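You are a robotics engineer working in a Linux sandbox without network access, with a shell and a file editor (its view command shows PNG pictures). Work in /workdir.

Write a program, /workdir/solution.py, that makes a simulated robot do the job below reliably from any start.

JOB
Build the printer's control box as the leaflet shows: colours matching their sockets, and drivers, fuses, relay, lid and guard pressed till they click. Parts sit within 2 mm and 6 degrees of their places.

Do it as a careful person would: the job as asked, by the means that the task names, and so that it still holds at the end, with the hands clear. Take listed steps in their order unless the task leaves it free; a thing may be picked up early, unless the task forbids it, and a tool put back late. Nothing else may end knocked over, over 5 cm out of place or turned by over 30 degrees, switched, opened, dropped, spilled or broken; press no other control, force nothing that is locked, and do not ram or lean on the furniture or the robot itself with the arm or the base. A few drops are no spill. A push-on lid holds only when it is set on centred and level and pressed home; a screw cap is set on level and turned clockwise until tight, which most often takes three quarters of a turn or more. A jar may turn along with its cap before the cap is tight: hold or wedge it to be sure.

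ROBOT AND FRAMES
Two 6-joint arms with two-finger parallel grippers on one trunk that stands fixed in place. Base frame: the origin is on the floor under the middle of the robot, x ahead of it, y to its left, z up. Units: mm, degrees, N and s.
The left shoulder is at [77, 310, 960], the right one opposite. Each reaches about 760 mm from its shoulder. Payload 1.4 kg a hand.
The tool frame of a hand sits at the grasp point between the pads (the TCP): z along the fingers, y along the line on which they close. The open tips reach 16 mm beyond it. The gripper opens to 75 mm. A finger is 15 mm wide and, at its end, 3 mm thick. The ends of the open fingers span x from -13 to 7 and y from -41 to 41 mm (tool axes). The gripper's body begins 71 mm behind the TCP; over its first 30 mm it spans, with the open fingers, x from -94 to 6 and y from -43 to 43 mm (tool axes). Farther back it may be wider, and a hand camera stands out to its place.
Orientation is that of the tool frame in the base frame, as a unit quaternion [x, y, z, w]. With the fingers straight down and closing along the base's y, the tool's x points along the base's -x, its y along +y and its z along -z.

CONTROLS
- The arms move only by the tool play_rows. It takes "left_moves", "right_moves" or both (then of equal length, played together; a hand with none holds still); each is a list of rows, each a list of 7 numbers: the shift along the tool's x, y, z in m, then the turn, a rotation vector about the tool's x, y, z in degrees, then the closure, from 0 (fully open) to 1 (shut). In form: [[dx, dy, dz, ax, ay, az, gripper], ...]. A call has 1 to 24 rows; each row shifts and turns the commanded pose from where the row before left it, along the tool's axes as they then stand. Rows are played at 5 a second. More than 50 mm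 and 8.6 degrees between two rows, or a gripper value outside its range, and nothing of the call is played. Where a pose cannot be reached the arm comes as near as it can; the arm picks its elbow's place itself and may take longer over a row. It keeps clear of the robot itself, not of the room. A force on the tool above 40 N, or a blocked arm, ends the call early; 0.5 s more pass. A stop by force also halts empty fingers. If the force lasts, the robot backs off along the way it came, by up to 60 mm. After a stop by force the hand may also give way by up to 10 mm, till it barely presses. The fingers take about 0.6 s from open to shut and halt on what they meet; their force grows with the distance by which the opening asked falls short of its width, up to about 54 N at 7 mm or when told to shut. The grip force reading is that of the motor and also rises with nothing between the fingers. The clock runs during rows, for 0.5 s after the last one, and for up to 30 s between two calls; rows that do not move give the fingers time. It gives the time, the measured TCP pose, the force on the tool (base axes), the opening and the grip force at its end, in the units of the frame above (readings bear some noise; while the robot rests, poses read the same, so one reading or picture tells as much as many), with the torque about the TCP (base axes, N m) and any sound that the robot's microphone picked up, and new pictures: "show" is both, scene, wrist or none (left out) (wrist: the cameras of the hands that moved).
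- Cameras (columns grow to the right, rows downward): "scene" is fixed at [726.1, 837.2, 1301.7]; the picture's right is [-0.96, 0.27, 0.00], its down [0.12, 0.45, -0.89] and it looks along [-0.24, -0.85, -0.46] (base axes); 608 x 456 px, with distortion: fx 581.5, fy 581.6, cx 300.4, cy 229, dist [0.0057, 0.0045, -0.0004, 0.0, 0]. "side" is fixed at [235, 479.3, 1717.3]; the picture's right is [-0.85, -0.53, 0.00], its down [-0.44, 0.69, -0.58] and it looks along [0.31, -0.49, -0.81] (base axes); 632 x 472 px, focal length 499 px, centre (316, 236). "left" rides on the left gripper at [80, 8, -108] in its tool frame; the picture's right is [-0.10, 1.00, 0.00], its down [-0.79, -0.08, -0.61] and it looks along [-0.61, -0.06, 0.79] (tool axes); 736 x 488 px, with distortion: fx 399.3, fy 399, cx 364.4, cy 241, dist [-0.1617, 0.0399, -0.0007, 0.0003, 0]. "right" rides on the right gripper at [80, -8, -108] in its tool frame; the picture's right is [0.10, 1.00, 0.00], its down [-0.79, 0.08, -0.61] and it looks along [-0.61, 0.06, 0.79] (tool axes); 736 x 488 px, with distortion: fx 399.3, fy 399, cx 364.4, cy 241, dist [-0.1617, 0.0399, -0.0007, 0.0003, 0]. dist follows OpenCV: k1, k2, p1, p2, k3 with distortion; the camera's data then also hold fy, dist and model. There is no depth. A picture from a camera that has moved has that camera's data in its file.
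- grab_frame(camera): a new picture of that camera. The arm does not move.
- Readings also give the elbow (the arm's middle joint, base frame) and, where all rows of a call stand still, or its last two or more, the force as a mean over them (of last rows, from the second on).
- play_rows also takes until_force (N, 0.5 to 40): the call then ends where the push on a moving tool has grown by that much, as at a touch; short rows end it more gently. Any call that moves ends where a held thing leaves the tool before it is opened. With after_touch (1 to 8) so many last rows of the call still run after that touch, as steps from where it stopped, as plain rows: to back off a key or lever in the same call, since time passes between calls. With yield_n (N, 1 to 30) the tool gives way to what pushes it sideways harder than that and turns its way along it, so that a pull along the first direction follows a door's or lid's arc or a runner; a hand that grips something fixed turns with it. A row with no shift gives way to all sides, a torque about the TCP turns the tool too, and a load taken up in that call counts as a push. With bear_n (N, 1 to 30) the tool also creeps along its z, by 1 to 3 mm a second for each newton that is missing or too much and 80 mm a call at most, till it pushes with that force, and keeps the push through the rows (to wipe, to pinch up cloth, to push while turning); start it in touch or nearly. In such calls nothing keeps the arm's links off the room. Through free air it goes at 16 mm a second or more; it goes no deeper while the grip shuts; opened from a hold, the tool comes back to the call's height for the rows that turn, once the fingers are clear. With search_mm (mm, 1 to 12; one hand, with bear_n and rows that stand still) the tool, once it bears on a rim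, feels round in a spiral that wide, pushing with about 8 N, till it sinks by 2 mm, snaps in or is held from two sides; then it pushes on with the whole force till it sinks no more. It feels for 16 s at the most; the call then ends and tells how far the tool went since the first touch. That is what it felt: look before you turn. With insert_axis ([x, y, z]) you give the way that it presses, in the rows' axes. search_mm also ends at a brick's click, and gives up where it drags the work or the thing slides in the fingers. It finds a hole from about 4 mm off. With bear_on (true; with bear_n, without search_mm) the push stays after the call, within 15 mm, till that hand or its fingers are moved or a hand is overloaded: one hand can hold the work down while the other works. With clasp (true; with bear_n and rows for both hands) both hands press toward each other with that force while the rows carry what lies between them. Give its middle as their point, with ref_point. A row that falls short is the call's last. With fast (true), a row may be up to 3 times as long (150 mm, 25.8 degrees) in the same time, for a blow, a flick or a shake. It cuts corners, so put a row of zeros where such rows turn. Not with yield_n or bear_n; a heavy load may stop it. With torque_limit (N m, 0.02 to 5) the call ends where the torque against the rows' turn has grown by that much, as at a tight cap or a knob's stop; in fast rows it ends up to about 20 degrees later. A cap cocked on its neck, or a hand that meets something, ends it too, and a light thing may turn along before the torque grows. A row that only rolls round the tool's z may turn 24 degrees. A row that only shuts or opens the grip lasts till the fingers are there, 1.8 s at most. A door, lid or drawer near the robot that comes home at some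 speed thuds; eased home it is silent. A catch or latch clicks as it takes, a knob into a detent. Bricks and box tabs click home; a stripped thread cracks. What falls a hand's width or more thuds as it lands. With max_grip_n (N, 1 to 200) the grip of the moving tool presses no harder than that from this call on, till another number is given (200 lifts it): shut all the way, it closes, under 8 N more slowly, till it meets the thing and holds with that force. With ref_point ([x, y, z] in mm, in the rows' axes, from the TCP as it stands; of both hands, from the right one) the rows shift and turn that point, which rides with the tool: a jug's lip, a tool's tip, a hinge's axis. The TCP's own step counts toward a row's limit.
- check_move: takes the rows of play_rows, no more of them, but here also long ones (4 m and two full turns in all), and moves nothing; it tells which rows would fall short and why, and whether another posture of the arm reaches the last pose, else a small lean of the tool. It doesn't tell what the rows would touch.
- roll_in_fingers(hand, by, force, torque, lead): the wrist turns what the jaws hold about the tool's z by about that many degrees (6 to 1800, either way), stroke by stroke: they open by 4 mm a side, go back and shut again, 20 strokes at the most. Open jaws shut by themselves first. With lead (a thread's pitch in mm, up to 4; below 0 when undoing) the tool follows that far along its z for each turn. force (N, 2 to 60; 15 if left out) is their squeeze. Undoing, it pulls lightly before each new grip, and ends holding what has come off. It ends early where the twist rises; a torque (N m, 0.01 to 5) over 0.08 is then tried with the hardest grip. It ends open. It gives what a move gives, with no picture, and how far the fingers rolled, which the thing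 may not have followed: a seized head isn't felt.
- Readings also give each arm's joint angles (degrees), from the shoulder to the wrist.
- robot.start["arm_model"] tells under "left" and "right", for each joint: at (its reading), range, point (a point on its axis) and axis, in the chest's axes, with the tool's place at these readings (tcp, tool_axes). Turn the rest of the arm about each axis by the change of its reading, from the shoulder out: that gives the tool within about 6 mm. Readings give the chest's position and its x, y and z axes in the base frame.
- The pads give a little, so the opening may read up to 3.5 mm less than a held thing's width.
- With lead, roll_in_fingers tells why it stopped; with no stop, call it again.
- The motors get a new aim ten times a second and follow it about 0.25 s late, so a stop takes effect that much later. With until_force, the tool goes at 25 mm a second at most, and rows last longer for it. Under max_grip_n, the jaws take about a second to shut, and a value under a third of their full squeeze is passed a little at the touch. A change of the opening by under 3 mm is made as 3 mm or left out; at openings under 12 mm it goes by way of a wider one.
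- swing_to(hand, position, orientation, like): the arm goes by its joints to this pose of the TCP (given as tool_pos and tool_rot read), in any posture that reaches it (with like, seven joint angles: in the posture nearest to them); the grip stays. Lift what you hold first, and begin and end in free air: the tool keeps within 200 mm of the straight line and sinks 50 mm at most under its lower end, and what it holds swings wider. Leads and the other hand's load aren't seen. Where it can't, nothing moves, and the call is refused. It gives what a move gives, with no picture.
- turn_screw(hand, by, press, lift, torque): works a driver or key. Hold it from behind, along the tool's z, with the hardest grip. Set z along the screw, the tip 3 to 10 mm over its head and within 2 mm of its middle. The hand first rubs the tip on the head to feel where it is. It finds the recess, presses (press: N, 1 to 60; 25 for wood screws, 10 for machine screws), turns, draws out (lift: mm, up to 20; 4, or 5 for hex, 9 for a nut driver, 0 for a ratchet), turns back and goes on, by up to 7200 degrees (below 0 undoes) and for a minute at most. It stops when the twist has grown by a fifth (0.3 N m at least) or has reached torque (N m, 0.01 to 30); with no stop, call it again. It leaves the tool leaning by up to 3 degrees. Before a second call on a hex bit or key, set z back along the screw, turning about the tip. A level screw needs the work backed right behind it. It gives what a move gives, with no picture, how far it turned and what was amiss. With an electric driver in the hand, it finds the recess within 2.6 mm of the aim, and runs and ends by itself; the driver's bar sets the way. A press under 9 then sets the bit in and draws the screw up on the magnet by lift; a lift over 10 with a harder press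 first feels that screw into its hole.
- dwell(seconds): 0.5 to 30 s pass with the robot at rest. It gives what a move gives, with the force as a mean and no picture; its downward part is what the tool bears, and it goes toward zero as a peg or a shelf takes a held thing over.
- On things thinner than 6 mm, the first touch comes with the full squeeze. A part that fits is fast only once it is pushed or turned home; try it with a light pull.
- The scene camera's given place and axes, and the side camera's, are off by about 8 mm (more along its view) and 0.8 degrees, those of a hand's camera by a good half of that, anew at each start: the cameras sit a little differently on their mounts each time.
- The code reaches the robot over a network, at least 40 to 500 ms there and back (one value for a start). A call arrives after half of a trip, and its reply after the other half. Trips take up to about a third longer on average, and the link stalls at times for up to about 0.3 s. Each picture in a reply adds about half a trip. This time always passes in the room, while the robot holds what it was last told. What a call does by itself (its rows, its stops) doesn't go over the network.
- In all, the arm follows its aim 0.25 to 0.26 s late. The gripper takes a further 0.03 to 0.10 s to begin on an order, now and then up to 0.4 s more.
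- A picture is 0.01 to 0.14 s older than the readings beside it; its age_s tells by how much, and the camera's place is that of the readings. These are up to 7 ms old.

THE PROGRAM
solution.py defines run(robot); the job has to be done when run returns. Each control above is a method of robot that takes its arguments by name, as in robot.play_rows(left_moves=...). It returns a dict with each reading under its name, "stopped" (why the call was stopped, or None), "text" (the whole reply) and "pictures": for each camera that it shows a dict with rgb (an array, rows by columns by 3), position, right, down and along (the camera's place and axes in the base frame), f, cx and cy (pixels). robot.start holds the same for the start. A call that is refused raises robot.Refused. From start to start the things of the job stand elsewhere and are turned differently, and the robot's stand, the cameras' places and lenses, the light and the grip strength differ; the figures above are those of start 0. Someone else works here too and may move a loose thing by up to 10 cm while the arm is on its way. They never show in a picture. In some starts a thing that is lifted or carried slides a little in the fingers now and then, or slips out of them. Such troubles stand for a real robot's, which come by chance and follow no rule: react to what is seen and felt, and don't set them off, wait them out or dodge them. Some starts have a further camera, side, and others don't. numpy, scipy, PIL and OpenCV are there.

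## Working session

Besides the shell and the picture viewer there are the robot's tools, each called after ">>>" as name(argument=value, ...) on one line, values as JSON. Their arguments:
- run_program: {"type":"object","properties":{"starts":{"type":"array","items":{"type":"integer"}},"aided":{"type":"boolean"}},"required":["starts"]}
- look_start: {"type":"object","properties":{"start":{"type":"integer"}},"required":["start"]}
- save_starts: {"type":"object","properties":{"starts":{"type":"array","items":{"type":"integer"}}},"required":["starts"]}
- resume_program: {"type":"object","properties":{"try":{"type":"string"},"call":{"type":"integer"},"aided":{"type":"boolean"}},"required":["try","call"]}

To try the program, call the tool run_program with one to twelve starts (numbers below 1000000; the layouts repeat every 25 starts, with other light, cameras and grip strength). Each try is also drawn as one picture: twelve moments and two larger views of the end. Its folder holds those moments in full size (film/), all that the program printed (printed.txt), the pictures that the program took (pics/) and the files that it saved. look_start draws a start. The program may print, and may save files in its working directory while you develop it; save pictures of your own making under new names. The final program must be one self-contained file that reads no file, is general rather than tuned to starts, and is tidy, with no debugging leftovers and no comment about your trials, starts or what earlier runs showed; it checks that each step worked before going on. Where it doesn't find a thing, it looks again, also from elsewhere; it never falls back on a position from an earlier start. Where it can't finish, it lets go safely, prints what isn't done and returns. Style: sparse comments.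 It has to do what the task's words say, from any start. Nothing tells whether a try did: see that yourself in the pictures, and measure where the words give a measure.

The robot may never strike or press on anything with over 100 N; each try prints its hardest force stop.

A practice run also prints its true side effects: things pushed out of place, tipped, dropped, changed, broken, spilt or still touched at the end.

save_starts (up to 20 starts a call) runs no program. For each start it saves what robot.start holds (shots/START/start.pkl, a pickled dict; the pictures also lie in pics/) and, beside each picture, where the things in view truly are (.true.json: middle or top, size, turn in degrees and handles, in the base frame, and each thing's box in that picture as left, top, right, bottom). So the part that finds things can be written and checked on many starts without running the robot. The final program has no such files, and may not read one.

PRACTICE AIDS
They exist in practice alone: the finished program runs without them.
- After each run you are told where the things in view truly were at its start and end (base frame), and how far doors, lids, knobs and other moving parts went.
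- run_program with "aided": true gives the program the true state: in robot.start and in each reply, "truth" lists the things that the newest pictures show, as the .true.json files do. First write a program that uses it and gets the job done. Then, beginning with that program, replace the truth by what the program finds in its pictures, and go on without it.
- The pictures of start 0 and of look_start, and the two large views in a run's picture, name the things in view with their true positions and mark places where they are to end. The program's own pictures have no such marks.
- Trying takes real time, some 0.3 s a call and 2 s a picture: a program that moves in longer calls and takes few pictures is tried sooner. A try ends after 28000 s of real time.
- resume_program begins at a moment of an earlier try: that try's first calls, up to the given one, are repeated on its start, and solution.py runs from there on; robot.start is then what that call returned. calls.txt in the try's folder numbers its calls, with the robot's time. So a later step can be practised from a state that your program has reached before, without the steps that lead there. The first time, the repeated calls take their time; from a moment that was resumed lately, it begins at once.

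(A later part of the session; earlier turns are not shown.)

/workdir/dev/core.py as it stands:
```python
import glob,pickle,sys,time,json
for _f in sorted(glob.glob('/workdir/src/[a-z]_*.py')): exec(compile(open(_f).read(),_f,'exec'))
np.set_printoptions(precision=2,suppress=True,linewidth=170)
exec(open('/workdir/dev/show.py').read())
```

>>> run_program(starts=[224,225,226,227,228,229,230,231,232,233,234,235])

```text
start 224: the program ran to its end; ended at 930 s after 387 calls; force stops 0; side effects: none; picture: runs/059_start224/film.png
truly, at the start (base frame, mm): controller case middle [449.0, 8.0, 761.0], turned -36.0 degrees; main board middle [476.0, 251.0, 765.0], turned -95.0 degrees; case fan middle [517.0, -362.0, 759.0], turned 69.0 degrees; stepper driver middle [452.0, 393.0, 765.0], turned -95.0 degrees; stepper driver middle [449.0, 351.0, 765.0], turned -95.0 degrees; stepper driver middle [517.0, 388.0, 765.0], turned -95.0 degrees; stepper driver middle [514.0, 346.0, 765.0], turned -95.0 degrees; blade fuse middle [456.0, 441.0, 764.0], turned -95.0 degrees; blade fuse middle [521.0, 435.0, 764.0], turned -95.0 degrees; relay middle [445.0, -347.0, 762.0], turned -130.0 degrees; case lid middle [478.0, -181.0, 781.0], turned -94.0 degrees; fan guard middle [440.0, -284.0, 758.0], turned 9.0 degrees; lid tray middle [468.0, -259.0, 754.0], turned -94.0 degrees; board tray middle [477.0, 329.0, 755.0], turned -95.0 degrees; soldering iron middle [725.0, -190.0, 789.0], turned -90.0 degrees; soldering iron cord middle [706.0, -128.0, 756.0]
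truly, at the end (base frame, mm): controller case middle [411.0, 29.0, 761.0], turned -89.0 degrees; main board middle [411.0, 29.0, 772.0], turned -89.0 degrees; case fan middle [411.0, 29.0, 811.0], turned 1.0 degrees; stepper driver middle [431.0, 66.0, 776.0], turned -89.0 degrees; stepper driver middle [432.0, 42.0, 776.0], turned -89.0 degrees; stepper driver middle [433.0, -6.0, 776.0], turned -89.0 degrees; stepper driver middle [432.0, 18.0, 776.0], turned -89.0 degrees; blade fuse middle [390.0, 67.0, 774.0], turned -89.0 degrees; blade fuse middle [391.0, 49.0, 774.0], turned -89.0 degrees; relay middle [392.0, -3.0, 776.0], turned -89.0 degrees; case lid middle [411.0, 29.0, 795.0], turned -89.0 degrees; fan guard middle [411.0, 29.0, 821.0], turned 1.0 degrees; red lead middle [483.0, -470.0, 752.0]; board tray middle [477.0, 329.0, 755.0], turned -95.0 degrees; lid tray middle [468.0, -259.0, 754.0], turned -94.0 degrees; green lead middle [483.0, -538.0, 752.0]
truly, parts that move: brass insert slides from 0 (shut) to 3 (open) mm: 0 at the start, 0 to 0 on the way, 0 at the end
The control box is built.

start 225: the program ran to its end; ended at 1059 s after 448 calls; force stops 0; side effects: none; picture: runs/059_start225/film.png
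truly, at the start (base frame, mm): controller case middle [602.0, -51.0, 761.0], turned -179.0 degrees; main board middle [539.0, 133.0, 765.0], turned -90.0 degrees; case fan middle [564.0, -421.0, 759.0], turned -38.0 degrees; stepper driver middle [505.0, 273.0, 765.0], turned -90.0 degrees; stepper driver middle [505.0, 231.0, 765.0], turned -90.0 degrees; stepper driver middle [570.0, 273.0, 765.0], turned -90.0 degrees; stepper driver middle [570.0, 231.0, 765.0], turned -90.0 degrees; blade fuse middle [506.0, 321.0, 764.0], turned -90.0 degrees; blade fuse middle [571.0, 321.0, 764.0], turned -90.0 degrees; relay middle [524.0, -511.0, 758.0], turned -102.0 degrees; case lid middle [529.0, -210.0, 781.0], turned -91.0 degrees; fan guard middle [560.0, -313.0, 758.0], turned -135.0 degrees; red lead middle [533.0, -570.0, 752.0]; green lead middle [533.0, -638.0, 752.0]; lid tray middle [523.0, -288.0, 754.0], turned -91.0 degrees; board tray middle [535.0, 211.0, 755.0], turned -90.0 degrees
truly, at the end (base frame, mm): controller case middle [471.0, -31.0, 761.0], turned -91.0 degrees; main board middle [471.0, -31.0, 772.0], turned -91.0 degrees; case fan middle [471.0, -31.0, 811.0], turned -91.0 degrees; stepper driver middle [492.0, -44.0, 776.0], turned -90.0 degrees; stepper driver middle [492.0, 4.0, 776.0], turned -90.0 degrees; stepper driver middle [492.0, -68.0, 776.0], turned -91.0 degrees; stepper driver middle [492.0, -20.0, 776.0], turned -91.0 degrees; blade fuse middle [451.0, 7.0, 774.0], turned -91.0 degrees; blade fuse middle [451.0, -11.0, 774.0], turned -90.0 degrees; relay middle [451.0, -63.0, 776.0], turned -90.0 degrees; case lid middle [471.0, -31.0, 795.0], turned -91.0 degrees; fan guard middle [471.0, -31.0, 821.0], turned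 179.0 degrees; lid tray middle [523.0, -288.0, 754.0], turned -91.0 degrees; board tray middle [535.0, 211.0, 755.0], turned -90.0 degrees; red lead middle [533.0, -570.0, 752.0]; green lead middle [533.0, -638.0, 752.0]
truly, parts that move: brass insert slides from 0 (shut) to 3 (open) mm: 0 at the start, 0 to 0 on the way, 0 at the end
The control box is built.

start 226: the program ran to its end; ended at 1161 s after 410 calls; force stops 0; side effects: none; picture: runs/059_start226/film.png
truly, at the start (base frame, mm): controller case middle [472.0, 55.0, 761.0], turned 102.0 degrees; main board middle [465.0, 253.0, 765.0], turned -93.0 degrees; case fan middle [420.0, -242.0, 759.0], turned -91.0 degrees; stepper driver middle [437.0, 394.0, 765.0], turned -93.0 degrees; stepper driver middle [435.0, 352.0, 765.0], turned -93.0 degrees; stepper driver middle [501.0, 391.0, 765.0], turned -93.0 degrees; stepper driver middle [500.0, 349.0, 765.0], turned -93.0 degrees; blade fuse middle [439.0, 442.0, 764.0], turned -93.0 degrees; blade fuse middle [504.0, 439.0, 764.0], turned -93.0 degrees; relay middle [458.0, -344.0, 762.0], turned 104.0 degrees; case lid middle [453.0, -110.0, 781.0], turned 126.0 degrees; fan guard middle [467.0, -410.0, 754.0], turned -113.0 degrees; lid tray middle [461.0, -205.0, 754.0], turned -91.0 degrees; board tray middle [464.0, 331.0, 755.0], turned -93.0 degrees; soldering iron middle [725.0, -190.0, 789.0], turned -90.0 degrees; soldering iron cord middle [706.0, -128.0, 756.0]
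truly, at the end (base frame, mm): controller case middle [428.0, 56.0, 761.0], turned -60.0 degrees; main board middle [428.0, 56.0, 772.0], turned -60.0 degrees; case fan middle [427.0, 56.0, 811.0], turned -60.0 degrees; stepper driver middle [428.0, 97.0, 776.0], turned -60.0 degrees; stepper driver middle [452.0, 56.0, 776.0], turned -60.0 degrees; stepper driver middle [440.0, 77.0, 776.0], turned -60.0 degrees; stepper driver middle [464.0, 35.0, 776.0], turned -60.0 degrees; blade fuse middle [391.0, 79.0, 774.0], turned -60.0 degrees; blade fuse middle [400.0, 63.0, 774.0], turned -60.0 degrees; relay middle [426.0, 18.0, 776.0], turned 120.0 degrees; case lid middle [428.0, 56.0, 795.0], turned 120.0 degrees; fan guard middle [428.0, 56.0, 821.0], turned -150.0 degrees; board tray middle [463.0, 331.0, 755.0], turned -92.0 degrees; red lead middle [483.0, -470.0, 752.0]; green lead middle [483.0, -538.0, 752.0]; lid tray middle [461.0, -205.0, 754.0], turned -91.0 degrees
truly, parts that move: brass insert slides from 0 (shut) to 3 (open) mm: 0 at the start, 0 to 0 on the way, 0 at the end
Again with the driver 1: the driver 1 is not where it was.
The control box is built.

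start 227: the program ran to its end; ended at 1094 s after 439 calls; force stops 0; side effects: none; picture: runs/059_start227/film.png
truly, at the start (base frame, mm): controller case middle [567.0, 1.0, 761.0], turned -83.0 degrees; main board middle [518.0, 208.0, 765.0], turned -88.0 degrees; case fan middle [478.0, -303.0, 759.0], turned -90.0 degrees; stepper driver middle [478.0, 347.0, 765.0], turned -88.0 degrees; stepper driver middle [480.0, 305.0, 765.0], turned -88.0 degrees; stepper driver middle [543.0, 349.0, 765.0], turned -88.0 degrees; stepper driver middle [545.0, 307.0, 765.0], turned -88.0 degrees; blade fuse middle [476.0, 394.0, 764.0], turned -88.0 degrees; blade fuse middle [541.0, 397.0, 764.0], turned -88.0 degrees; relay middle [542.0, -440.0, 758.0], turned 168.0 degrees; case lid middle [556.0, -204.0, 781.0], turned -95.0 degrees; fan guard middle [489.0, -368.0, 758.0], turned 8.0 degrees; red lead middle [533.0, -520.0, 752.0]; green lead middle [533.0, -588.0, 752.0]; lid tray middle [518.0, -265.0, 754.0], turned -90.0 degrees; board tray middle [510.0, 286.0, 755.0], turned -88.0 degrees
truly, at the end (base frame, mm): controller case middle [454.0, 32.0, 761.0], turned -88.0 degrees; main board middle [454.0, 32.0, 772.0], turned -88.0 degrees; case fan middle [454.0, 32.0, 811.0], turned -88.0 degrees; stepper driver middle [475.0, 44.0, 776.0], turned -88.0 degrees; stepper driver middle [473.0, 68.0, 776.0], turned -88.0 degrees; stepper driver middle [475.0, 20.0, 776.0], turned -88.0 degrees; stepper driver middle [476.0, -4.0, 776.0], turned -88.0 degrees; blade fuse middle [433.0, 69.0, 774.0], turned -88.0 degrees; blade fuse middle [434.0, 51.0, 774.0], turned -88.0 degrees; relay middle [435.0, -1.0, 776.0],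 turned 92.0 degrees; case lid middle [454.0, 32.0, 795.0], turned -88.0 degrees; fan guard middle [454.0, 32.0, 821.0], turned 2.0 degrees; lid tray middle [518.0, -265.0, 754.0], turned -90.0 degrees; board tray middle [510.0, 286.0, 755.0], turned -88.0 degrees; red lead middle [533.0, -520.0, 752.0]; green lead middle [533.0, -588.0, 752.0]
truly, parts that move: brass insert slides from 0 (shut) to 3 (open) mm: 0 at the start, 0 to 0 on the way, 0 at the end
The control box is built.

start 228: the program ran to its end; ended at 950 s after 393 calls; force stops 0; side effects: none; picture: runs/059_start228/film.png
truly, at the start (base frame, mm): controller case middle [398.0, 9.0, 761.0], turned 15.0 degrees; main board middle [431.0, 188.0, 765.0], turned -92.0 degrees; case fan middle [376.0, -298.0, 759.0], turned -92.0 degrees; stepper driver middle [402.0, 329.0, 765.0], turned -92.0 degrees; stepper driver middle [400.0, 287.0, 765.0], turned -92.0 degrees; stepper driver middle [467.0, 327.0, 765.0], turned -92.0 degrees; stepper driver middle [465.0, 285.0, 765.0], turned -92.0 degrees; blade fuse middle [404.0, 377.0, 764.0], turned -92.0 degrees; blade fuse middle [469.0, 374.0, 764.0], turned -92.0 degrees; relay middle [481.0, -391.0, 762.0], turned 153.0 degrees; case lid middle [426.0, -184.0, 781.0], turned -92.0 degrees; fan guard middle [478.0, -287.0, 758.0], turned 19.0 degrees; lid tray middle [418.0, -262.0, 754.0], turned -92.0 degrees; board tray middle [429.0, 266.0, 755.0], turned -92.0 degrees; battery cell middle [560.0, 490.0, 759.0], turned 0.0 degrees; battery cell middle [570.0, 525.0, 759.0], turned 0.0 degrees
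truly, at the end (base frame, mm): controller case middle [371.0, 31.0, 761.0], turned -96.0 degrees; main board middle [371.0, 32.0, 772.0], turned -96.0 degrees; case fan middle [371.0, 32.0, 811.0], turned -6.0 degrees; stepper driver middle [396.0, 65.0, 776.0], turned -97.0 degrees; stepper driver middle [388.0, -6.0, 776.0], turned -96.0 degrees; stepper driver middle [393.0, 41.0, 776.0], turned -96.0 degrees; stepper driver middle [391.0, 17.0, 776.0], turned -96.0 degrees; blade fuse middle [355.0, 72.0, 774.0], turned -96.0 degrees; blade fuse middle [354.0, 54.0, 774.0], turned -96.0 degrees; relay middle [348.0, 2.0, 776.0], turned -97.0 degrees; case lid middle [371.0, 31.0, 795.0], turned -96.0 degrees; fan guard middle [371.0, 31.0, 821.0], turned 84.0 degrees; lid tray middle [418.0, -262.0, 754.0], turned -92.0 degrees; red lead middle [433.0, -520.0, 752.0]; board tray middle [428.0, 266.0, 755.0], turned -92.0 degrees; green lead middle [433.0, -588.0, 752.0]
truly, parts that move: brass insert slides from 0 (shut) to 3 (open) mm: 0 at the start, 0 to 0 on the way, 0 at the end; cell charger test button slides from 0 (shut) to 3 (open) mm: -0 at the start, -0 to -0 on the way, -0 at the end
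Again with the red fuse: the red fuse is not where it was.
The control box is built.

start 229: the program ran to its end; ended at 1053 s after 413 calls; force stops 0; side effects: none; picture: runs/059_start229/film.png
truly, at the start (base frame, mm): controller case middle [611.0, -3.0, 761.0], turned 172.0 degrees; main board middle [533.0, 196.0, 765.0], turned -86.0 degrees; case fan middle [465.0, -396.0, 759.0], turned -164.0 degrees; stepper driver middle [489.0, 333.0, 765.0], turned -86.0 degrees; stepper driver middle [492.0, 291.0, 765.0], turned -86.0 degrees; stepper driver middle [554.0, 338.0, 765.0], turned -86.0 degrees; stepper driver middle [557.0, 296.0, 765.0], turned -86.0 degrees; blade fuse middle [486.0, 381.0, 764.0], turned -86.0 degrees; blade fuse middle [551.0, 385.0, 764.0], turned -86.0 degrees; relay middle [631.0, -351.0, 758.0], turned -66.0 degrees; case lid middle [510.0, -206.0, 781.0], turned -89.0 degrees; fan guard middle [548.0, -321.0, 758.0], turned -89.0 degrees; lid tray middle [507.0, -284.0, 754.0], turned -89.0 degrees; board tray middle [523.0, 273.0, 755.0], turned -86.0 degrees
truly, at the end (base frame, mm): controller case middle [458.0, 24.0, 761.0], turned -89.0 degrees; main board middle [457.0, 24.0, 772.0], turned -89.0 degrees; case fan middle [457.0, 24.0, 811.0], turned -179.0 degrees; stepper driver middle [478.0, 36.0, 776.0], turned -89.0 degrees; stepper driver middle [478.0, 60.0, 776.0], turned -89.0 degrees; stepper driver middle [478.0, -12.0, 777.0], turned -89.0 degrees; stepper driver middle [478.0, 12.0, 776.0], turned -89.0 degrees; blade fuse middle [437.0, 62.0, 774.0], turned -89.0 degrees; blade fuse middle [437.0, 44.0, 774.0], turned -89.0 degrees; relay middle [438.0, -8.0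, 776.0], turned 91.0 degrees; case lid middle [458.0, 24.0, 795.0], turned -89.0 degrees; fan guard middle [458.0, 24.0, 821.0], turned -89.0 degrees; lid tray middle [507.0, -284.0, 754.0], turned -89.0 degrees; board tray middle [522.0, 273.0, 755.0], turned -86.0 degrees; red lead middle [533.0, -520.0, 752.0]; green lead middle [533.0, -588.0, 752.0]
truly, parts that move: brass insert slides from 0 (shut) to 3 (open) mm: 0 at the start, 0 to 0 on the way, 0 at the end
The control box is built.

start 230: the program ran to its end; ended at 1546 s after 484 calls; force stops 0; side effects: none; picture: runs/059_start230/film.png
truly, at the start (base frame, mm): controller case middle [404.0, 60.0, 761.0], turned 55.0 degrees; main board middle [422.0, 254.0, 765.0], turned -85.0 degrees; case fan middle [386.0, -328.0, 759.0], turned -93.0 degrees; stepper driver middle [375.0, 390.0, 765.0], turned -85.0 degrees; stepper driver middle [379.0, 349.0, 765.0], turned -85.0 degrees; stepper driver middle [439.0, 396.0, 765.0], turned -85.0 degrees; stepper driver middle [443.0, 354.0, 765.0], turned -85.0 degrees; blade fuse middle [370.0, 438.0, 764.0], turned -85.0 degrees; blade fuse middle [435.0, 444.0, 764.0], turned -85.0 degrees; relay middle [457.0, -401.0, 758.0], turned -171.0 degrees; case lid middle [377.0, -192.0, 781.0], turned -60.0 degrees; fan guard middle [450.0, -329.0, 758.0], turned -68.0 degrees; board tray middle [410.0, 331.0, 755.0], turned -85.0 degrees; lid tray middle [405.0, -209.0, 754.0], turned -89.0 degrees; brass insert middle [580.0, 390.0, 772.0], slid to 0.0 (shut 0.0, open 3.0); sensor block middle [580.0, 390.0, 761.0], turned -82.0 degrees
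truly, at the end (base frame, mm): controller case middle [358.0, 45.0, 761.0], turned -99.0 degrees; main board middle [358.0, 45.0, 772.0], turned -99.0 degrees; case fan middle [386.0, -328.0, 759.0], turned -93.0 degrees; stepper driver middle [377.0, 30.0, 777.0], turned -99.0 degrees; stepper driver middle [373.0, 6.0, 776.0], turned -99.0 degrees; stepper driver middle [384.0, 77.0, 776.0], turned -99.0 degrees; stepper driver middle [380.0, 54.0, 776.0], turned -99.0 degrees; blade fuse middle [344.0, 86.0, 774.0], turned -99.0 degrees; blade fuse middle [341.0, 68.0, 774.0], turned -99.0 degrees; relay middle [333.0, 16.0, 776.0], turned 81.0 degrees; case lid middle [357.0, -89.0, 781.0], turned -85.0 degrees; fan guard middle [450.0, -329.0, 758.0], turned -68.0 degrees; board tray middle [409.0, 331.0, 755.0], turned -85.0 degrees; red lead middle [433.0, -470.0, 752.0]; green lead middle [433.0, -538.0, 752.0]; lid tray middle [405.0, -209.0, 754.0], turned -89.0 degrees
truly, parts that move: brass insert slides from 0 (shut) to 3 (open) mm: 0 at the start, 0 to 0 on the way, 0 at the end; test fan turns from 0 (shut) to 360 (open) degrees: 0 at the start, 0 to 0 on the way, 0 at the end; bench power supply output button slides from 0 (shut) to 3 (open) mm: -0 at the start, -0 to -0 on the way, -0 at the end; insert press knob slides from 0 (shut) to 75 (open) mm: -0 at the start, -0 to -0 on the way, -0 at the end
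Again with the relay: the relay is not where it was.
Again with the lid: the right arm was stopped: stopped in row 9 (right hand): the held thing left the tool; the commanded pose is now the measured one.
Stopped: not found: lid.
Not done: lid, fan, guard

start 231: the program ran to its end; ended at 1085 s after 419 calls; force stops 0; side effects: none; picture: runs/059_start231/film.png
truly, at the start (base frame, mm): controller case middle [411.0, -39.0, 761.0], turned -89.0 degrees; main board middle [387.0, 133.0, 765.0], turned -88.0 degrees; case fan middle [334.0, -430.0, 759.0], turned 150.0 degrees; stepper driver middle [347.0, 271.0, 765.0], turned -88.0 degrees; stepper driver middle [348.0, 229.0, 765.0], turned -88.0 degrees; stepper driver middle [412.0, 274.0, 765.0], turned -88.0 degrees; stepper driver middle [413.0, 232.0, 765.0], turned -88.0 degrees; blade fuse middle [345.0, 319.0, 764.0], turned -88.0 degrees; blade fuse middle [410.0, 321.0, 764.0], turned -88.0 degrees; relay middle [483.0, -507.0, 758.0], turned 98.0 degrees; case lid middle [384.0, -217.0, 781.0], turned 33.0 degrees; fan guard middle [361.0, -335.0, 758.0], turned -51.0 degrees; lid tray middle [370.0, -301.0, 754.0], turned -86.0 degrees; board tray middle [379.0, 210.0, 755.0], turned -88.0 degrees; soldering iron middle [625.0, -290.0, 789.0], turned -90.0 degrees; soldering iron cord middle [606.0, -228.0, 756.0]
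truly, at the end (base frame, mm): controller case middle [318.0, -43.0, 761.0], turned -87.0 degrees; main board middle [318.0, -42.0, 772.0], turned -87.0 degrees; case fan middle [318.0, -43.0, 811.0], turned -177.0 degrees; stepper driver middle [341.0, -77.0, 776.0], turned -87.0 degrees; stepper driver middle [340.0, -53.0, 776.0], turned -87.0 degrees; stepper driver middle [338.0, -29.0, 776.0], turned -87.0 degrees; stepper driver middle [338.0, -5.0, 776.0], turned -88.0 degrees; blade fuse middle [296.0, -5.0, 774.0], turned -88.0 degrees; blade fuse middle [297.0, -23.0, 774.0], turned -88.0 degrees; relay middle [300.0, -75.0, 776.0], turned 93.0 degrees; case lid middle [318.0, -43.0, 795.0], turned 93.0 degrees; fan guard middle [318.0, -43.0, 821.0], turned 3.0 degrees; lid tray middle [370.0, -301.0, 754.0], turned -86.0 degrees; red lead middle [383.0, -570.0, 752.0]; board tray middle [379.0, 210.0, 755.0], turned -88.0 degrees; red plug middle [474.0, -553.0, 755.0], turned 1.0 degrees
truly, parts that move: brass insert slides from 0 (shut) to 3 (open) mm: 0 at the start, 0 to 0 on the way, 0 at the end; test fan turns from 0 (shut) to 360 (open) degrees: 0 at the start, 0 to 0 on the way, 0 at the end; cell charger test button slides from 0 (shut) to 3 (open) mm: -0 at the start, -0 to -0 on the way, -0 at the end
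The control box is built.

start 232: the program ran to its end; ended at 981 s after 430 calls; force stops 0; side effects: none; picture: runs/059_start232/film.png
truly, at the start (base frame, mm): controller case middle [540.0, -40.0, 761.0], turned -167.0 degrees; main board middle [520.0, 143.0, 765.0], turned -97.0 degrees; case fan middle [481.0, -388.0, 759.0], turned 156.0 degrees; stepper driver middle [501.0, 286.0, 765.0], turned -97.0 degrees; stepper driver middle [497.0, 244.0, 765.0], turned -97.0 degrees; stepper driver middle [566.0, 279.0, 765.0], turned -97.0 degrees; stepper driver middle [561.0, 237.0, 765.0], turned -97.0 degrees; blade fuse middle [507.0, 333.0, 764.0], turned -97.0 degrees; blade fuse middle [572.0, 326.0, 764.0], turned -97.0 degrees; relay middle [470.0, -458.0, 762.0], turned 143.0 degrees; case lid middle [527.0, -242.0, 781.0], turned -93.0 degrees; fan guard middle [560.0, -405.0, 758.0], turned 143.0 degrees; lid tray middle [519.0, -320.0, 754.0], turned -93.0 degrees; board tray middle [524.0, 221.0, 755.0], turned -97.0 degrees; battery cell middle [660.0, 440.0, 759.0], turned 0.0 degrees
truly, at the end (base frame, mm): controller case middle [465.0, -12.0, 761.0], turned -97.0 degrees; main board middle [465.0, -13.0, 772.0], turned -97.0 degrees; case fan middle [465.0, -13.0, 811.0], turned 83.0 degrees; stepper driver middle [490.0, 21.0, 776.0], turned -97.0 degrees; stepper driver middle [487.0, -3.0, 776.0], turned -97.0 degrees; stepper driver middle [482.0, -51.0, 777.0], turned -97.0 degrees; stepper driver middle [485.0, -27.0, 776.0], turned -97.0 degrees; blade fuse middle [450.0, 28.0, 774.0], turned -97.0 degrees; blade fuse middle [448.0, 10.0, 774.0], turned -97.0 degrees; relay middle [442.0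, -42.0, 776.0], turned -97.0 degrees; case lid middle [465.0, -12.0, 795.0], turned -97.0 degrees; fan guard middle [465.0, -12.0, 821.0], turned 173.0 degrees; lid tray middle [519.0, -320.0, 754.0], turned -93.0 degrees; board tray middle [524.0, 221.0, 755.0], turned -97.0 degrees; red lead middle [533.0, -570.0, 752.0]; green lead middle [533.0, -638.0, 752.0]
truly, parts that move: brass insert slides from 0 (shut) to 3 (open) mm: 0 at the start, 0 to 0 on the way, 0 at the end; test fan turns from 0 (shut) to 360 (open) degrees: 0 at the start, 0 to 0 on the way, 0 at the end
The control box is built.

start 233: the program ran to its end; ended at 1018 s after 421 calls; force stops 0; side effects: none; picture: runs/059_start233/film.png
truly, at the start (base frame, mm): controller case middle [598.0, -17.0, 761.0], turned -77.0 degrees; main board middle [522.0, 191.0, 765.0], turned -94.0 degrees; case fan middle [484.0, -334.0, 759.0], turned -87.0 degrees; stepper driver middle [497.0, 333.0, 765.0], turned -94.0 degrees; stepper driver middle [494.0, 291.0, 765.0], turned -94.0 degrees; stepper driver middle [562.0, 329.0, 765.0], turned -94.0 degrees; stepper driver middle [559.0, 287.0, 765.0], turned -94.0 degrees; blade fuse middle [500.0, 381.0, 764.0], turned -94.0 degrees; blade fuse middle [565.0, 376.0, 764.0], turned -94.0 degrees; relay middle [600.0, -385.0, 762.0], turned 130.0 degrees; case lid middle [543.0, -236.0, 781.0], turned 13.0 degrees; fan guard middle [494.0, -418.0, 758.0], turned -56.0 degrees; lid tray middle [521.0, -294.0, 754.0], turned -87.0 degrees; board tray middle [522.0, 269.0, 755.0], turned -94.0 degrees
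truly, at the end (base frame, mm): controller case middle [463.0, 12.0, 761.0], turned -90.0 degrees; main board middle [463.0, 12.0, 772.0], turned -90.0 degrees; case fan middle [463.0, 12.0, 811.0], turned -90.0 degrees; stepper driver middle [484.0, 48.0, 776.0], turned -90.0 degrees; stepper driver middle [485.0, 24.0, 776.0], turned -90.0 degrees; stepper driver middle [485.0, 0.0, 776.0], turned -90.0 degrees; stepper driver middle [484.0, -24.0, 776.0], turned -90.0 degrees; blade fuse middle [444.0, 50.0, 774.0], turned -90.0 degrees; blade fuse middle [444.0, 32.0, 774.0], turned -90.0 degrees; relay middle [444.0, -20.0, 776.0], turned 90.0 degrees; case lid middle [463.0, 12.0, 795.0], turned -90.0 degrees; fan guard middle [463.0, 12.0, 821.0], turned -90.0 degrees; lid tray middle [521.0, -294.0, 754.0], turned -87.0 degrees; board tray middle [522.0, 268.0, 755.0], turned -93.0 degrees; red lead middle [533.0, -520.0, 752.0]; green lead middle [533.0, -588.0, 752.0]
truly, parts that move: brass insert slides from 0 (shut) to 3 (open) mm: 0 at the start, 0 to 0 on the way, 0 at the end
The control box is built.

start 234: the program ran to its end; ended at 1010 s after 380 calls; force stops 0; side effects: none; picture: runs/059_start234/film.png
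truly, at the start (base frame, mm): controller case middle [513.0, 6.0, 761.0], turned -15.0 degrees; main board middle [486.0, 196.0, 765.0], turned -89.0 degrees; case fan middle [518.0, -448.0, 755.0], turned 1.0 degrees; stepper driver middle [449.0, 335.0, 765.0], turned -89.0 degrees; stepper driver middle [449.0, 293.0, 765.0], turned -89.0 degrees; stepper driver middle [514.0, 336.0, 765.0], turned -89.0 degrees; stepper driver middle [514.0, 294.0, 765.0], turned -89.0 degrees; blade fuse middle [448.0, 383.0, 764.0], turned -89.0 degrees; blade fuse middle [513.0, 384.0, 764.0], turned -89.0 degrees; relay middle [484.0, -386.0, 762.0], turned 73.0 degrees; case lid middle [470.0, -163.0, 781.0], turned -92.0 degrees; fan guard middle [413.0, -375.0, 758.0], turned -27.0 degrees; lid tray middle [463.0, -241.0, 754.0], turned -92.0 degrees; board tray middle [480.0, 274.0, 755.0], turned -89.0 degrees; battery cell middle [610.0, 490.0, 759.0], turned 0.0 degrees; battery cell middle [620.0, 525.0, 759.0], turned 0.0 degrees
truly, at the end (base frame, mm): controller case middle [407.0, 31.0, 761.0], turned -90.0 degrees; main board middle [407.0, 31.0, 772.0], turned -90.0 degrees; case fan middle [407.0, 31.0, 811.0], turned 90.0 degrees; stepper driver middle [428.0, 67.0, 776.0], turned -90.0 degrees; stepper driver middle [428.0, 43.0, 776.0], turned -90.0 degrees; stepper driver middle [428.0, -5.0, 776.0], turned -89.0 degrees; stepper driver middle [428.0, 19.0, 776.0], turned -90.0 degrees; blade fuse middle [387.0, 69.0, 774.0], turned -89.0 degrees; blade fuse middle [387.0, 51.0, 774.0], turned -89.0 degrees; relay middle [387.0, -1.0, 776.0], turned -89.0 degrees; case lid middle [407.0, 31.0, 795.0], turned -90.0 degrees; fan guard middle [407.0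, 31.0, 821.0], turned 0.0 degrees; red lead middle [483.0, -520.0, 752.0]; lid tray middle [463.0, -241.0, 754.0], turned -92.0 degrees; board tray middle [480.0, 274.0, 755.0], turned -89.0 degrees; green lead middle [483.0, -588.0, 752.0]
truly, parts that move: brass insert slides from 0 (shut) to 3 (open) mm: 0 at the start, 0 to 0 on the way, 0 at the end
Again with the driver 2: the driver 2 is not where it was.
The control box is built.

start 235: the program ran to its end; ended at 1087 s after 436 calls; force stops 1, the hardest at 40 N; side effects: none; picture: runs/059_start235/film.png
truly, at the start (base frame, mm): controller case middle [485.0, -49.0, 761.0], turned 7.0 degrees; main board middle [456.0, 143.0, 765.0], turned -89.0 degrees; case fan middle [433.0, -363.0, 759.0], turned 46.0 degrees; stepper driver middle [419.0, 283.0, 765.0], turned -89.0 degrees; stepper driver middle [420.0, 241.0, 765.0], turned -89.0 degrees; stepper driver middle [484.0, 284.0, 765.0], turned -89.0 degrees; stepper driver middle [485.0, 242.0, 765.0], turned -89.0 degrees; blade fuse middle [418.0, 330.0, 764.0], turned -89.0 degrees; blade fuse middle [483.0, 331.0, 764.0], turned -89.0 degrees; relay middle [591.0, -366.0, 758.0], turned 159.0 degrees; case lid middle [424.0, -235.0, 781.0], turned 103.0 degrees; fan guard middle [515.0, -350.0, 758.0], turned 149.0 degrees; lid tray middle [451.0, -325.0, 754.0], turned -89.0 degrees; board tray middle [450.0, 221.0, 755.0], turned -89.0 degrees
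truly, at the end (base frame, mm): controller case middle [391.0, -27.0, 761.0], turned -90.0 degrees; main board middle [390.0, -27.0, 772.0], turned -90.0 degrees; case fan middle [390.0, -27.0, 811.0], turned 90.0 degrees; stepper driver middle [412.0, -63.0, 776.0], turned -90.0 degrees; stepper driver middle [411.0, -39.0, 776.0], turned -90.0 degrees; stepper driver middle [411.0, -15.0, 776.0], turned -89.0 degrees; stepper driver middle [411.0, 10.0, 776.0], turned -90.0 degrees; blade fuse middle [370.0, 11.0, 774.0], turned -90.0 degrees; blade fuse middle [370.0, -7.0, 774.0], turned -89.0 degrees; relay middle [370.0, -59.0, 776.0], turned 90.0 degrees; case lid middle [391.0, -27.0, 795.0], turned 90.0 degrees; fan guard middle [391.0, -27.0, 821.0], turned -180.0 degrees; lid tray middle [451.0, -325.0, 754.0], turned -89.0 degrees; board tray middle [450.0, 221.0, 755.0], turned -89.0 degrees; red lead middle [483.0, -570.0, 752.0]; green lead middle [483.0, -638.0, 752.0]
truly, parts that move: brass insert slides from 0 (shut) to 3 (open) mm: 0 at the start, 0 to 0 on the way, 0 at the end
Again with the fan: the fan is not where it was.
The control box is built.
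```

View /workdir/runs/059_start230/film.png

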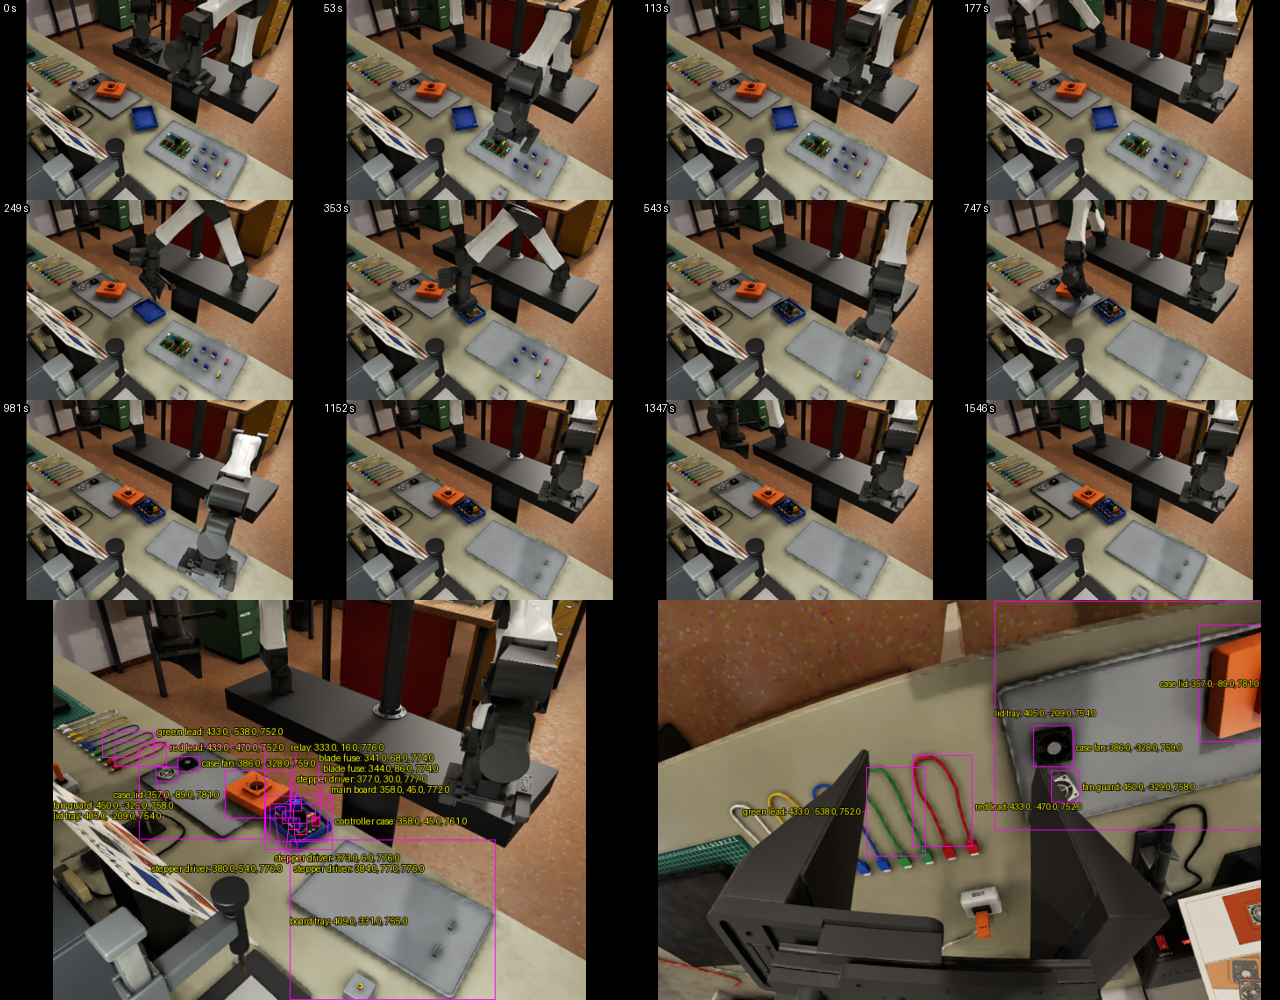

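```bash
cd /workdir; ls runs/059_start230 | head; ls runs/059_start230/pics | tail -150 | grep png | tr '\n' ' '; grep -n "left the tool" runs/059_start230/calls.txt | cut -c1-300; cat dev/pp.py; cat dev/lk.py; cat dev/lib.py; cat dev/hooks.py; cat dev/show.py
```

```text
calls.txt
film
film.png
pics
printed.txt
solution.py
405_right.png 406_right.png 408_right.png 409_right.png 410_right.png 413_left.png 416_right.png 417_right.png 418_right.png 419_right.png 420_right.png 423_right.png 428_left.png 432_right.png 433_right.png 434_right.png 438_left.png 443_right.png 444_right.png 445_right.png 449_left.png 453_right.png 454_right.png 455_right.png 456_right.png 457_right.png 461_left.png 462_left.png 463_left.png 466_right.png 467_right.png 469_right.png 470_right.png 471_right.png 472_right.png 475_left.png 479_right.png 480_right.png 481_right.png 482_right.png 483_right.png 485_right.png 489_left.png 490_left.png 494_right.png 496_right.png 497_right.png 498_right.png 499_right.png 500_right.png 503_left.png 506_right.png 507_right.png 508_right.png 509_right.png 510_right.png 512_right.png 515_left.png 516_left.png 517_left.png 518_left.png 519_left.png 521_left.png 522_left.png 523_left.png 526_right.png 527_right.png 528_right.png 530_right.png 531_right.png 532_right.png 533_right.png 534_right.png 537_left.png 540_right.png import sys,cv2,numpy as np,glob
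exec(open('/workdir/dev/show.py').read())
d=glob.glob('/workdir/runs/%s*'%sys.argv[1])[0];ns=sys.argv[2].split(',');s=float(sys.argv[3]) if len(sys.argv)>3 else .6
ims=[np.ascontiguousarray(cv2.imread(glob.glob(f'{d}/pics/{int(n):03d}_*.png')[0])[::-1,::-1]) for n in ns]
sheet(ims,4 if s<.7 else 3 if s<1 else 2,'/workdir/v/a.png',s,label=ns)
import sys,cv2,numpy as np,glob
exec(open('/workdir/dev/show.py').read())
d=glob.glob('/workdir/runs/%s*'%sys.argv[1])[0];ns=[int(a) for a in sys.argv[2].split(',')];mode=sys.argv[3] if len(sys.argv)>3 else 'f'
ims=[cv2.imread(f'{d}/look{n:03d}.jpg') for n in ns]
if mode=='c': sheet([i[250:700,340:840] for i in ims],3,'/workdir/v/a.png',label=ns)
else: sheet(ims,2 if len(ns)<5 else 3,'/workdir/v/a.png',.7 if len(ns)<5 else .5,label=ns)
exec(open('/workdir/dev/core.py').read())
def looks(run): return allp(sorted(glob.glob('/workdir/runs/%s*/looks.pkl'%run),key=len)[0])
def err(A,B): return untwist(inv(A)@B)*[1,1,1,57.3,57.3,57.3]
class Fake: pass
def allp(fn):
    out=[];fh=open(fn,'rb')
    while 1:
        try: out.append(pickle.load(fh))
        except EOFError: return out
def job_at(run,n,L=None):
    L=L or looks(run);s=int(run.split('start')[1])%25
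    r=Fake();r.start=pickle.load(open(f'/workdir/shots/{s}/start.pkl','rb'));j=Job(r);w=j.world;l=L[n]
    w.x=l['x'].copy();a=j.left if l['hand']=='left' else j.right;o=j.right if a is j.left else j.left
    o.q=o.solve(hold((270,np.sign(o.kin.base[1])*400,950),0,0));a.q=l['q'];a.width=l['width'];a.seen_at=a.q
    a.lash=min((-1,0,1),key=lambda k:(setattr(a,'lash',k),np.abs(w.where(a)-l['tool']).max())[1])
    a.mount=inv(l['tool'])@l['cam']@inv(twist(w.x[a.slot[25:]]))
    byname={t.name:t for t in w.things};byname.update(left=j.left,right=j.right)
    for nm,(T,p) in l['things'].items():
        t=byname[nm];t.parent=byname.get(p);t.T=T if p is None else inv(l['cam'] if p in('left','right') else l['things'][p][0])@T
    if 'P' in l: w.P=l['P'].astype(float)
    return j,a,View(l['pic'])
import pickle, time
np.set_printoptions(precision=2, suppress=True, linewidth=190)
LOOKS=[];VERB=[1];CUR={}
_match=match
def match(view,model,T,S,others):
    f=_match(view,model,T,S,others);CUR.setdefault('fits',[]).append(f);return f
_track=World.track
def track(self,arm,view,thing,widen=True):
    CUR['fits']=[];r=_track(self,arm,view,thing,widen)
    if widen or r is False and thing.colour!=SLATE: (CUR['log'].append if CUR.get('inlook') else lambda t:LOG('      +',t))('%s %s'%(thing.name,'-' if r is None else ('' if r else 'NO ')+'/'.join('%.2f,s%.0f'%(f.score,f.surprise) for f in CUR['fits'] if f is not None and f.seen)+' n%d'%CUR['fits'][0].seen))
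    return r
World.track=track
_look=Arm.look
def look(self,*things,also=()):
    CUR['log']=[];CUR['inlook']=1;r=_look(self,*things,also=also);CUR['inlook']=0;w=self.world
    things=(*things,*[t.base for t in things if t.parent is self and t.base])
    items=[(t.model,w.relative(self,t)[0]) for t in (*things,*also) if w.known(t)]
    others=[s for s in w.screens(self) if not any(s[0] is m and np.allclose(s[1],T) for m,T in items)]
    n=len(LOOKS);LOOKS.append(1)
    cv2.imwrite('look%03d.jpg'%n,draw(self.last,items,1.5,[40,20,824,532],others=others),[1,88])
    with open('looks.pkl','ab') as fh: pickle.dump(dict(n=n,hand=self.name,q=self.q,width=self.width,pic=CUR.get('pic'+self.name),x=w.x.copy(),P=w.P.astype('f4'),call=self.robot.__dict__.get('n',0),cam=w.locate(self)[0],tool=self.tool(),things={t.name:(w.where(t),getattr(t.parent,'name',None)) for t in w.things if w.known(t)}),fh)
    if VERB[0]: LOG('  look%03d'%n,self.name[0],'; '.join(CUR['log']))
    return r
Arm.look=look
_read=Arm.read
def read(self,reply,pictures=True):
    _read(self,reply,pictures);self.force=np.array(reply.get(self.name+'_mean force',reply[self.name+'_ft_force']),float);CUR['t']=reply['time'];CUR['reply']=reply
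    if 'truth' in reply: CUR['truth']=reply['truth']
    if self.view is not None: CUR['pic'+self.name]=reply['pictures'][self.name]
    extra=[l for l in reply['text'].split('\n') if not l.startswith(('left_','right_','chest','time','left joints','right joints','truth','stops so far'))]
    if extra and pictures: LOG('   >>',extra)
Arm.read=read
_f=[]
def LOG(*a):
    with open('log.txt','a') as fh: print('%6.1f'%CUR.get('t',0),*a,file=fh)

def err(A,B): return untwist(inv(A)@B)*[1,1,1,57.3,57.3,57.3]
def wrapm(cls,name,fn):
    old=getattr(cls,name)
    def new(self,*a,**k):
        t=CUR.get('t',0);c=time.process_time();r=old(self,*a,**k);CUR['dt']=CUR.get('t',0)-t;CUR['cpu']=time.process_time()-c;fn(self,r,*a,**k);return r
    setattr(cls,name,new)
_nudge=Arm.nudge
def nudge(self,dq):
    q=self.q;d=self.drag.copy();_nudge(self,dq);CUR['nn']=CUR.get('nn',0)+1
    with open('nudges.pkl','ab') as fh: pickle.dump((self.name,q,dq,self.q-q,d,self.force,CUR['nn']),fh)
Arm.nudge=nudge
def _cr(s,r,*a,**k): LOG('  creep',r,CUR.get('nn',0));CUR['nn']=0
wrapm(Arm,'creep',_cr)
def _pl(s,r,part,places,*a,**k):
    if sys._getframe(3).f_code.co_name=='rests': return
    if r is None: LOG('PLAN',part.name,None,len(places),'cpu %.1f'%CUR['cpu']);return
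    A=s.world.where(part)@r.grasp;B=r.place@r.grasp;CUR['seat']=None
    LOG('PLAN',part.name,r.arm.name,'w',r.width,'tilt %.0f %.0f'%(tilt_of(A),tilt_of(B)),r.arm.solve(A).round(),r.arm.solve(B).round(),'to',r.place[:3,3].round(),'yaw %.0f up %.2f'%(heading(r.place),r.place[2,2]),'cpu %.1f'%CUR['cpu'])
wrapm(Job,'plan',_pl)
wrapm(Job,'take',lambda s,r,part,plan:LOG(' took',part.name,plan.arm.width,err(inv(plan.grasp),s.in_hand(part))))
wrapm(Job,'set_down',lambda s,r,part:LOG(' set',part.name,err(part.plan.place,s.world.where(part))))
_gap=Job.gap
def gap(s,part,seat): CUR['gap']=(s,part,seat);return _gap(s,part,seat)
Job.gap=gap
def G(): return err(np.eye(4),_gap(*CUR['gap']))
wrapm(Job,'line_up',lambda s,r,part,seat,off:LOG(' lined',part.name,np.round(off,1),G()))
wrapm(Arm,'sink',lambda s,r,mm:LOG('  sink',G()[:3] if 'gap' in CUR else '',s.force))
wrapm(Arm,'press',lambda s,r,f,p,w:LOG('  press',f,'%.2f'%(G()[2]+GIVE*f),G()[:2],s.force))

import sys, types, io
class _Counter:
    def __init__(s,robot): s.r=robot;s.n=0;s.start=robot.start;s.Refused=robot.Refused
    def __getattr__(s,k):
        f=getattr(s.r,k)
        def g(**a): s.n+=1;return f(**a)
        return g
def save_state(job,tag):
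    sys.modules[__name__]=types.SimpleNamespace(**globals())
    class P(pickle.Pickler):
        def persistent_id(s,o): return 'robot' if o is job.robot else 'view' if isinstance(o,View) else None
    with open('state_%03d_%s.pkl'%(job.robot.n,tag.replace(' ','')),'wb') as fh: P(fh).dump(job)
def load_state(fn,robot):
    class U(pickle.Unpickler):
        def persistent_load(s,p): return robot if p=='robot' else None
        def find_class(s,m,n): return globals()[n] if m.startswith('<') else super().find_class(m,n)
    return U(open(fn,'rb')).load()

def _id(s,r,arm,view,thing,point):
    b=None;LOG('  ident',thing.name,point.round(),None if r is None else 'lead %.0f'%r,'' if b is None else '%.2f c%.2f n%d s%.0f'%(b.score,b.colours,b.seen,b.surprise),'' if thing.T is None else 'yaw %.0f up %s'%(heading(thing.T),thing.T[2,:3].round(1)),'cpu %.1f'%CUR['cpu'])
wrapm(Finder,'identify',_id)
wrapm(Finder,'find_tray',lambda s,r,a,v,t:r and LOG('  tray',t.T[:3,3].round(),round(heading(t.T))))
wrapm(Job,'is_home',lambda s,r,arm,part,seat:LOG('HOME' if r else 'NOT HOME',part.name,G()))
wrapm(Job,'search',lambda s,r,near:CUR['dt'] and LOG('SEARCHED %.0fs cpu %.0f'%(CUR['dt'],CUR['cpu'])))
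_install=Job.install
def install(s,part): save_state(s,part.name);_install(s,part)
Job.install=install
_recover=Job.recover
def recover(s,t): LOG('TROUBLE',t);return _recover(s,t)
Job.recover=recover
_run=run
def run(robot):
    if not RESUME: _run(_Counter(robot));print('t',CUR['t']);return
    robot=_Counter(robot);robot.n=int(RESUME.split('state_')[1][:3]);job=refresh(load_state(RESUME,robot))
    def build(job):
        while job.todo: job.install(job.todo[0]);job.todo.pop(0)
    cls=Job;cls.build=build;cls.__init__=lambda *a:None;cls.__new__=lambda *a:job
    if 'before' in globals(): before(job)
    _run(robot);print('t',CUR['t'])
def refresh(job):
    r=types.SimpleNamespace(start=pickle.load(open('/workdir/shots/0/start.pkl','rb')));new=Job(r)
    for a,b in zip(job.world.things,new.world.things):
        for k,v in vars(b).items():
            if k not in('T','parent','slot','base','plan'): setattr(a,k,v)
    for k,v in vars(new).items():
        if k not in vars(job): setattr(job,k,v)
    for a in job.arms:
        a.shapes={}
        for k,v in vars(new.left).items():
            if k not in vars(a): setattr(a,k,v)
    return job
RESUME=None
_sync0=Arm.sync
def _sync1(self,q=None):
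    q0=self.q;t=CUR.get('t',0);_sync0(self,q)
    with open('syncs.pkl','ab') as fh: pickle.dump((self.name,q0,self.q-q0,q is None,CUR.get('t',0)-t),fh)
Arm.sync=_sync1
def draw(view,items,scale=3,box=None,margin=15,others=(),gamma=.8,dots=True):
    im=(255*(view.image[...,::-1].clip(0,255)/255)**gamma).astype(np.uint8)
    U=[view.pixel(xf(T,m.edges(view,T,[o for o in items if o[1] is not T]+list(others))['P'])) for m,T in items]
    if box is None:
        uv=np.vstack(U+[np.zeros((0,2))])
        if not len(uv): uv=np.array([[0,0],view.size])
        box=np.r_[np.maximum(uv.min(0)-margin,0),uv.max(0)+margin]
    box=np.array(box).astype(int)
    im=cv2.resize(im[box[1]:box[3],box[0]:box[2]],None,fx=scale,fy=scale,interpolation=cv2.INTER_CUBIC)
    for uv,c in zip(U,[(0,255,255),(255,0,255),(255,255,0),(255,255,255)]*5):
        for p in ((uv-box[:2]+.5)*scale-.5 if dots else ()): cv2.circle(im,tuple(np.rint(p*16).astype(int)),10 if scale>1.5 else 6,c,-1,cv2.LINE_AA,4)
    return np.ascontiguousarray(im[::-1,::-1])
def sheet(ims,cols,fn,scale=1,label=True):
    ims=[cv2.resize(im,None,fx=scale,fy=scale,interpolation=cv2.INTER_CUBIC if scale>1 else cv2.INTER_AREA) if scale!=1 else im.copy() for im in ims]
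    H=max(i.shape[0] for i in ims);W=max(i.shape[1] for i in ims)
    out=np.zeros((H*((len(ims)+cols-1)//cols),W*cols,3),np.uint8)
    for i,im in enumerate(ims):
        if label: cv2.putText(im,str(i if label is True else label[i]),(4,18),0,.6,(0,255,255),2)
        out[i//cols*H:i//cols*H+im.shape[0],i%cols*W:i%cols*W+im.shape[1]]=im
    cv2.imwrite(fn,out)
def info(mm,deg): return np.linalg.inv(spread(mm,deg))
def locate(view,model,T,prior,span=20,others=(),scales=(1,),turns=(0,),blur=1):
    best=[]
    for k in scales:
        for a in turns:
            T1=T@pose(model.centre,spin(2,a))@pose(-model.centre);T1[:3,3]+=xf(T,model.centre)*(k-1)
            best.append(sweep(view,model,T1,span,others,blur))
    best.sort(key=lambda b:-b[0])
    return max((Fit(view,model,T1,T1,prior,others,(5*blur,4,3,2,1.5)) for s,T1 in best[:3]),key=lambda r:r.score)
def ba(make,par,VT,fixed=(),iters=6,prior=None,reach=(3,2,1.5),T0s=None,sig=2.,others=None):
    prior=info(20,5) if prior is None else prior
    keys=[k for k in par if k not in fixed];par=dict(par);VT=list(VT)
    from scipy.spatial import cKDTree
    for it in range(iters):
        M=make(**par);dP=[]
        for k in keys:
            M2=make(**{**par,k:par[k]+1e-3});d,j=cKDTree(M2.P).query(M.P);dP.append((M2.P[j]-M.P)/1e-3*(d<.01)[:,None])
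        dP=np.array(dP);A=np.eye(len(keys))/sig**2;b=np.zeros(len(keys));sc=[];rms=[]
        for j,(v,T) in enumerate(VT):
            F=Fit(v,M,T,T0s[j] if T0s else T,prior,others[j] if others else (),reach);VT[j]=(v,F.T);sc.append(F.score);E=F.edges
            if E is None or F.score<.25: continue
            J=E['J'];G=np.einsum('nc,knc->nk',J[:,:3],dP[:,E['i']]);w=E['used']*2
            Hi=np.linalg.inv((J*w[:,None]).T@J+prior);C=(G*w[:,None]).T@J
            A+=(G*w[:,None]).T@G-C@Hi@C.T;b+=G.T@(w*E['miss']);rms.append(np.sqrt((w*E['miss']**2).sum()/w.sum()))
        for k,x in zip(keys,np.linalg.solve(A,b)): par[k]+=x*1.2
    print('scores',np.array(sc),'rms',np.mean(rms))
    print(', '.join('%s=%.2f'%(k,par[k]) for k in par))
    return par,VT
def reading(o,h): return pose(o[h+'_tool_pos'],Rotation.from_quat(o[h+'_tool_rot']).as_matrix())
def heading(T):
    return np.degrees(np.arctan2(T[1, 0] - T[0, 1], T[0, 0] + T[1, 1]))
```

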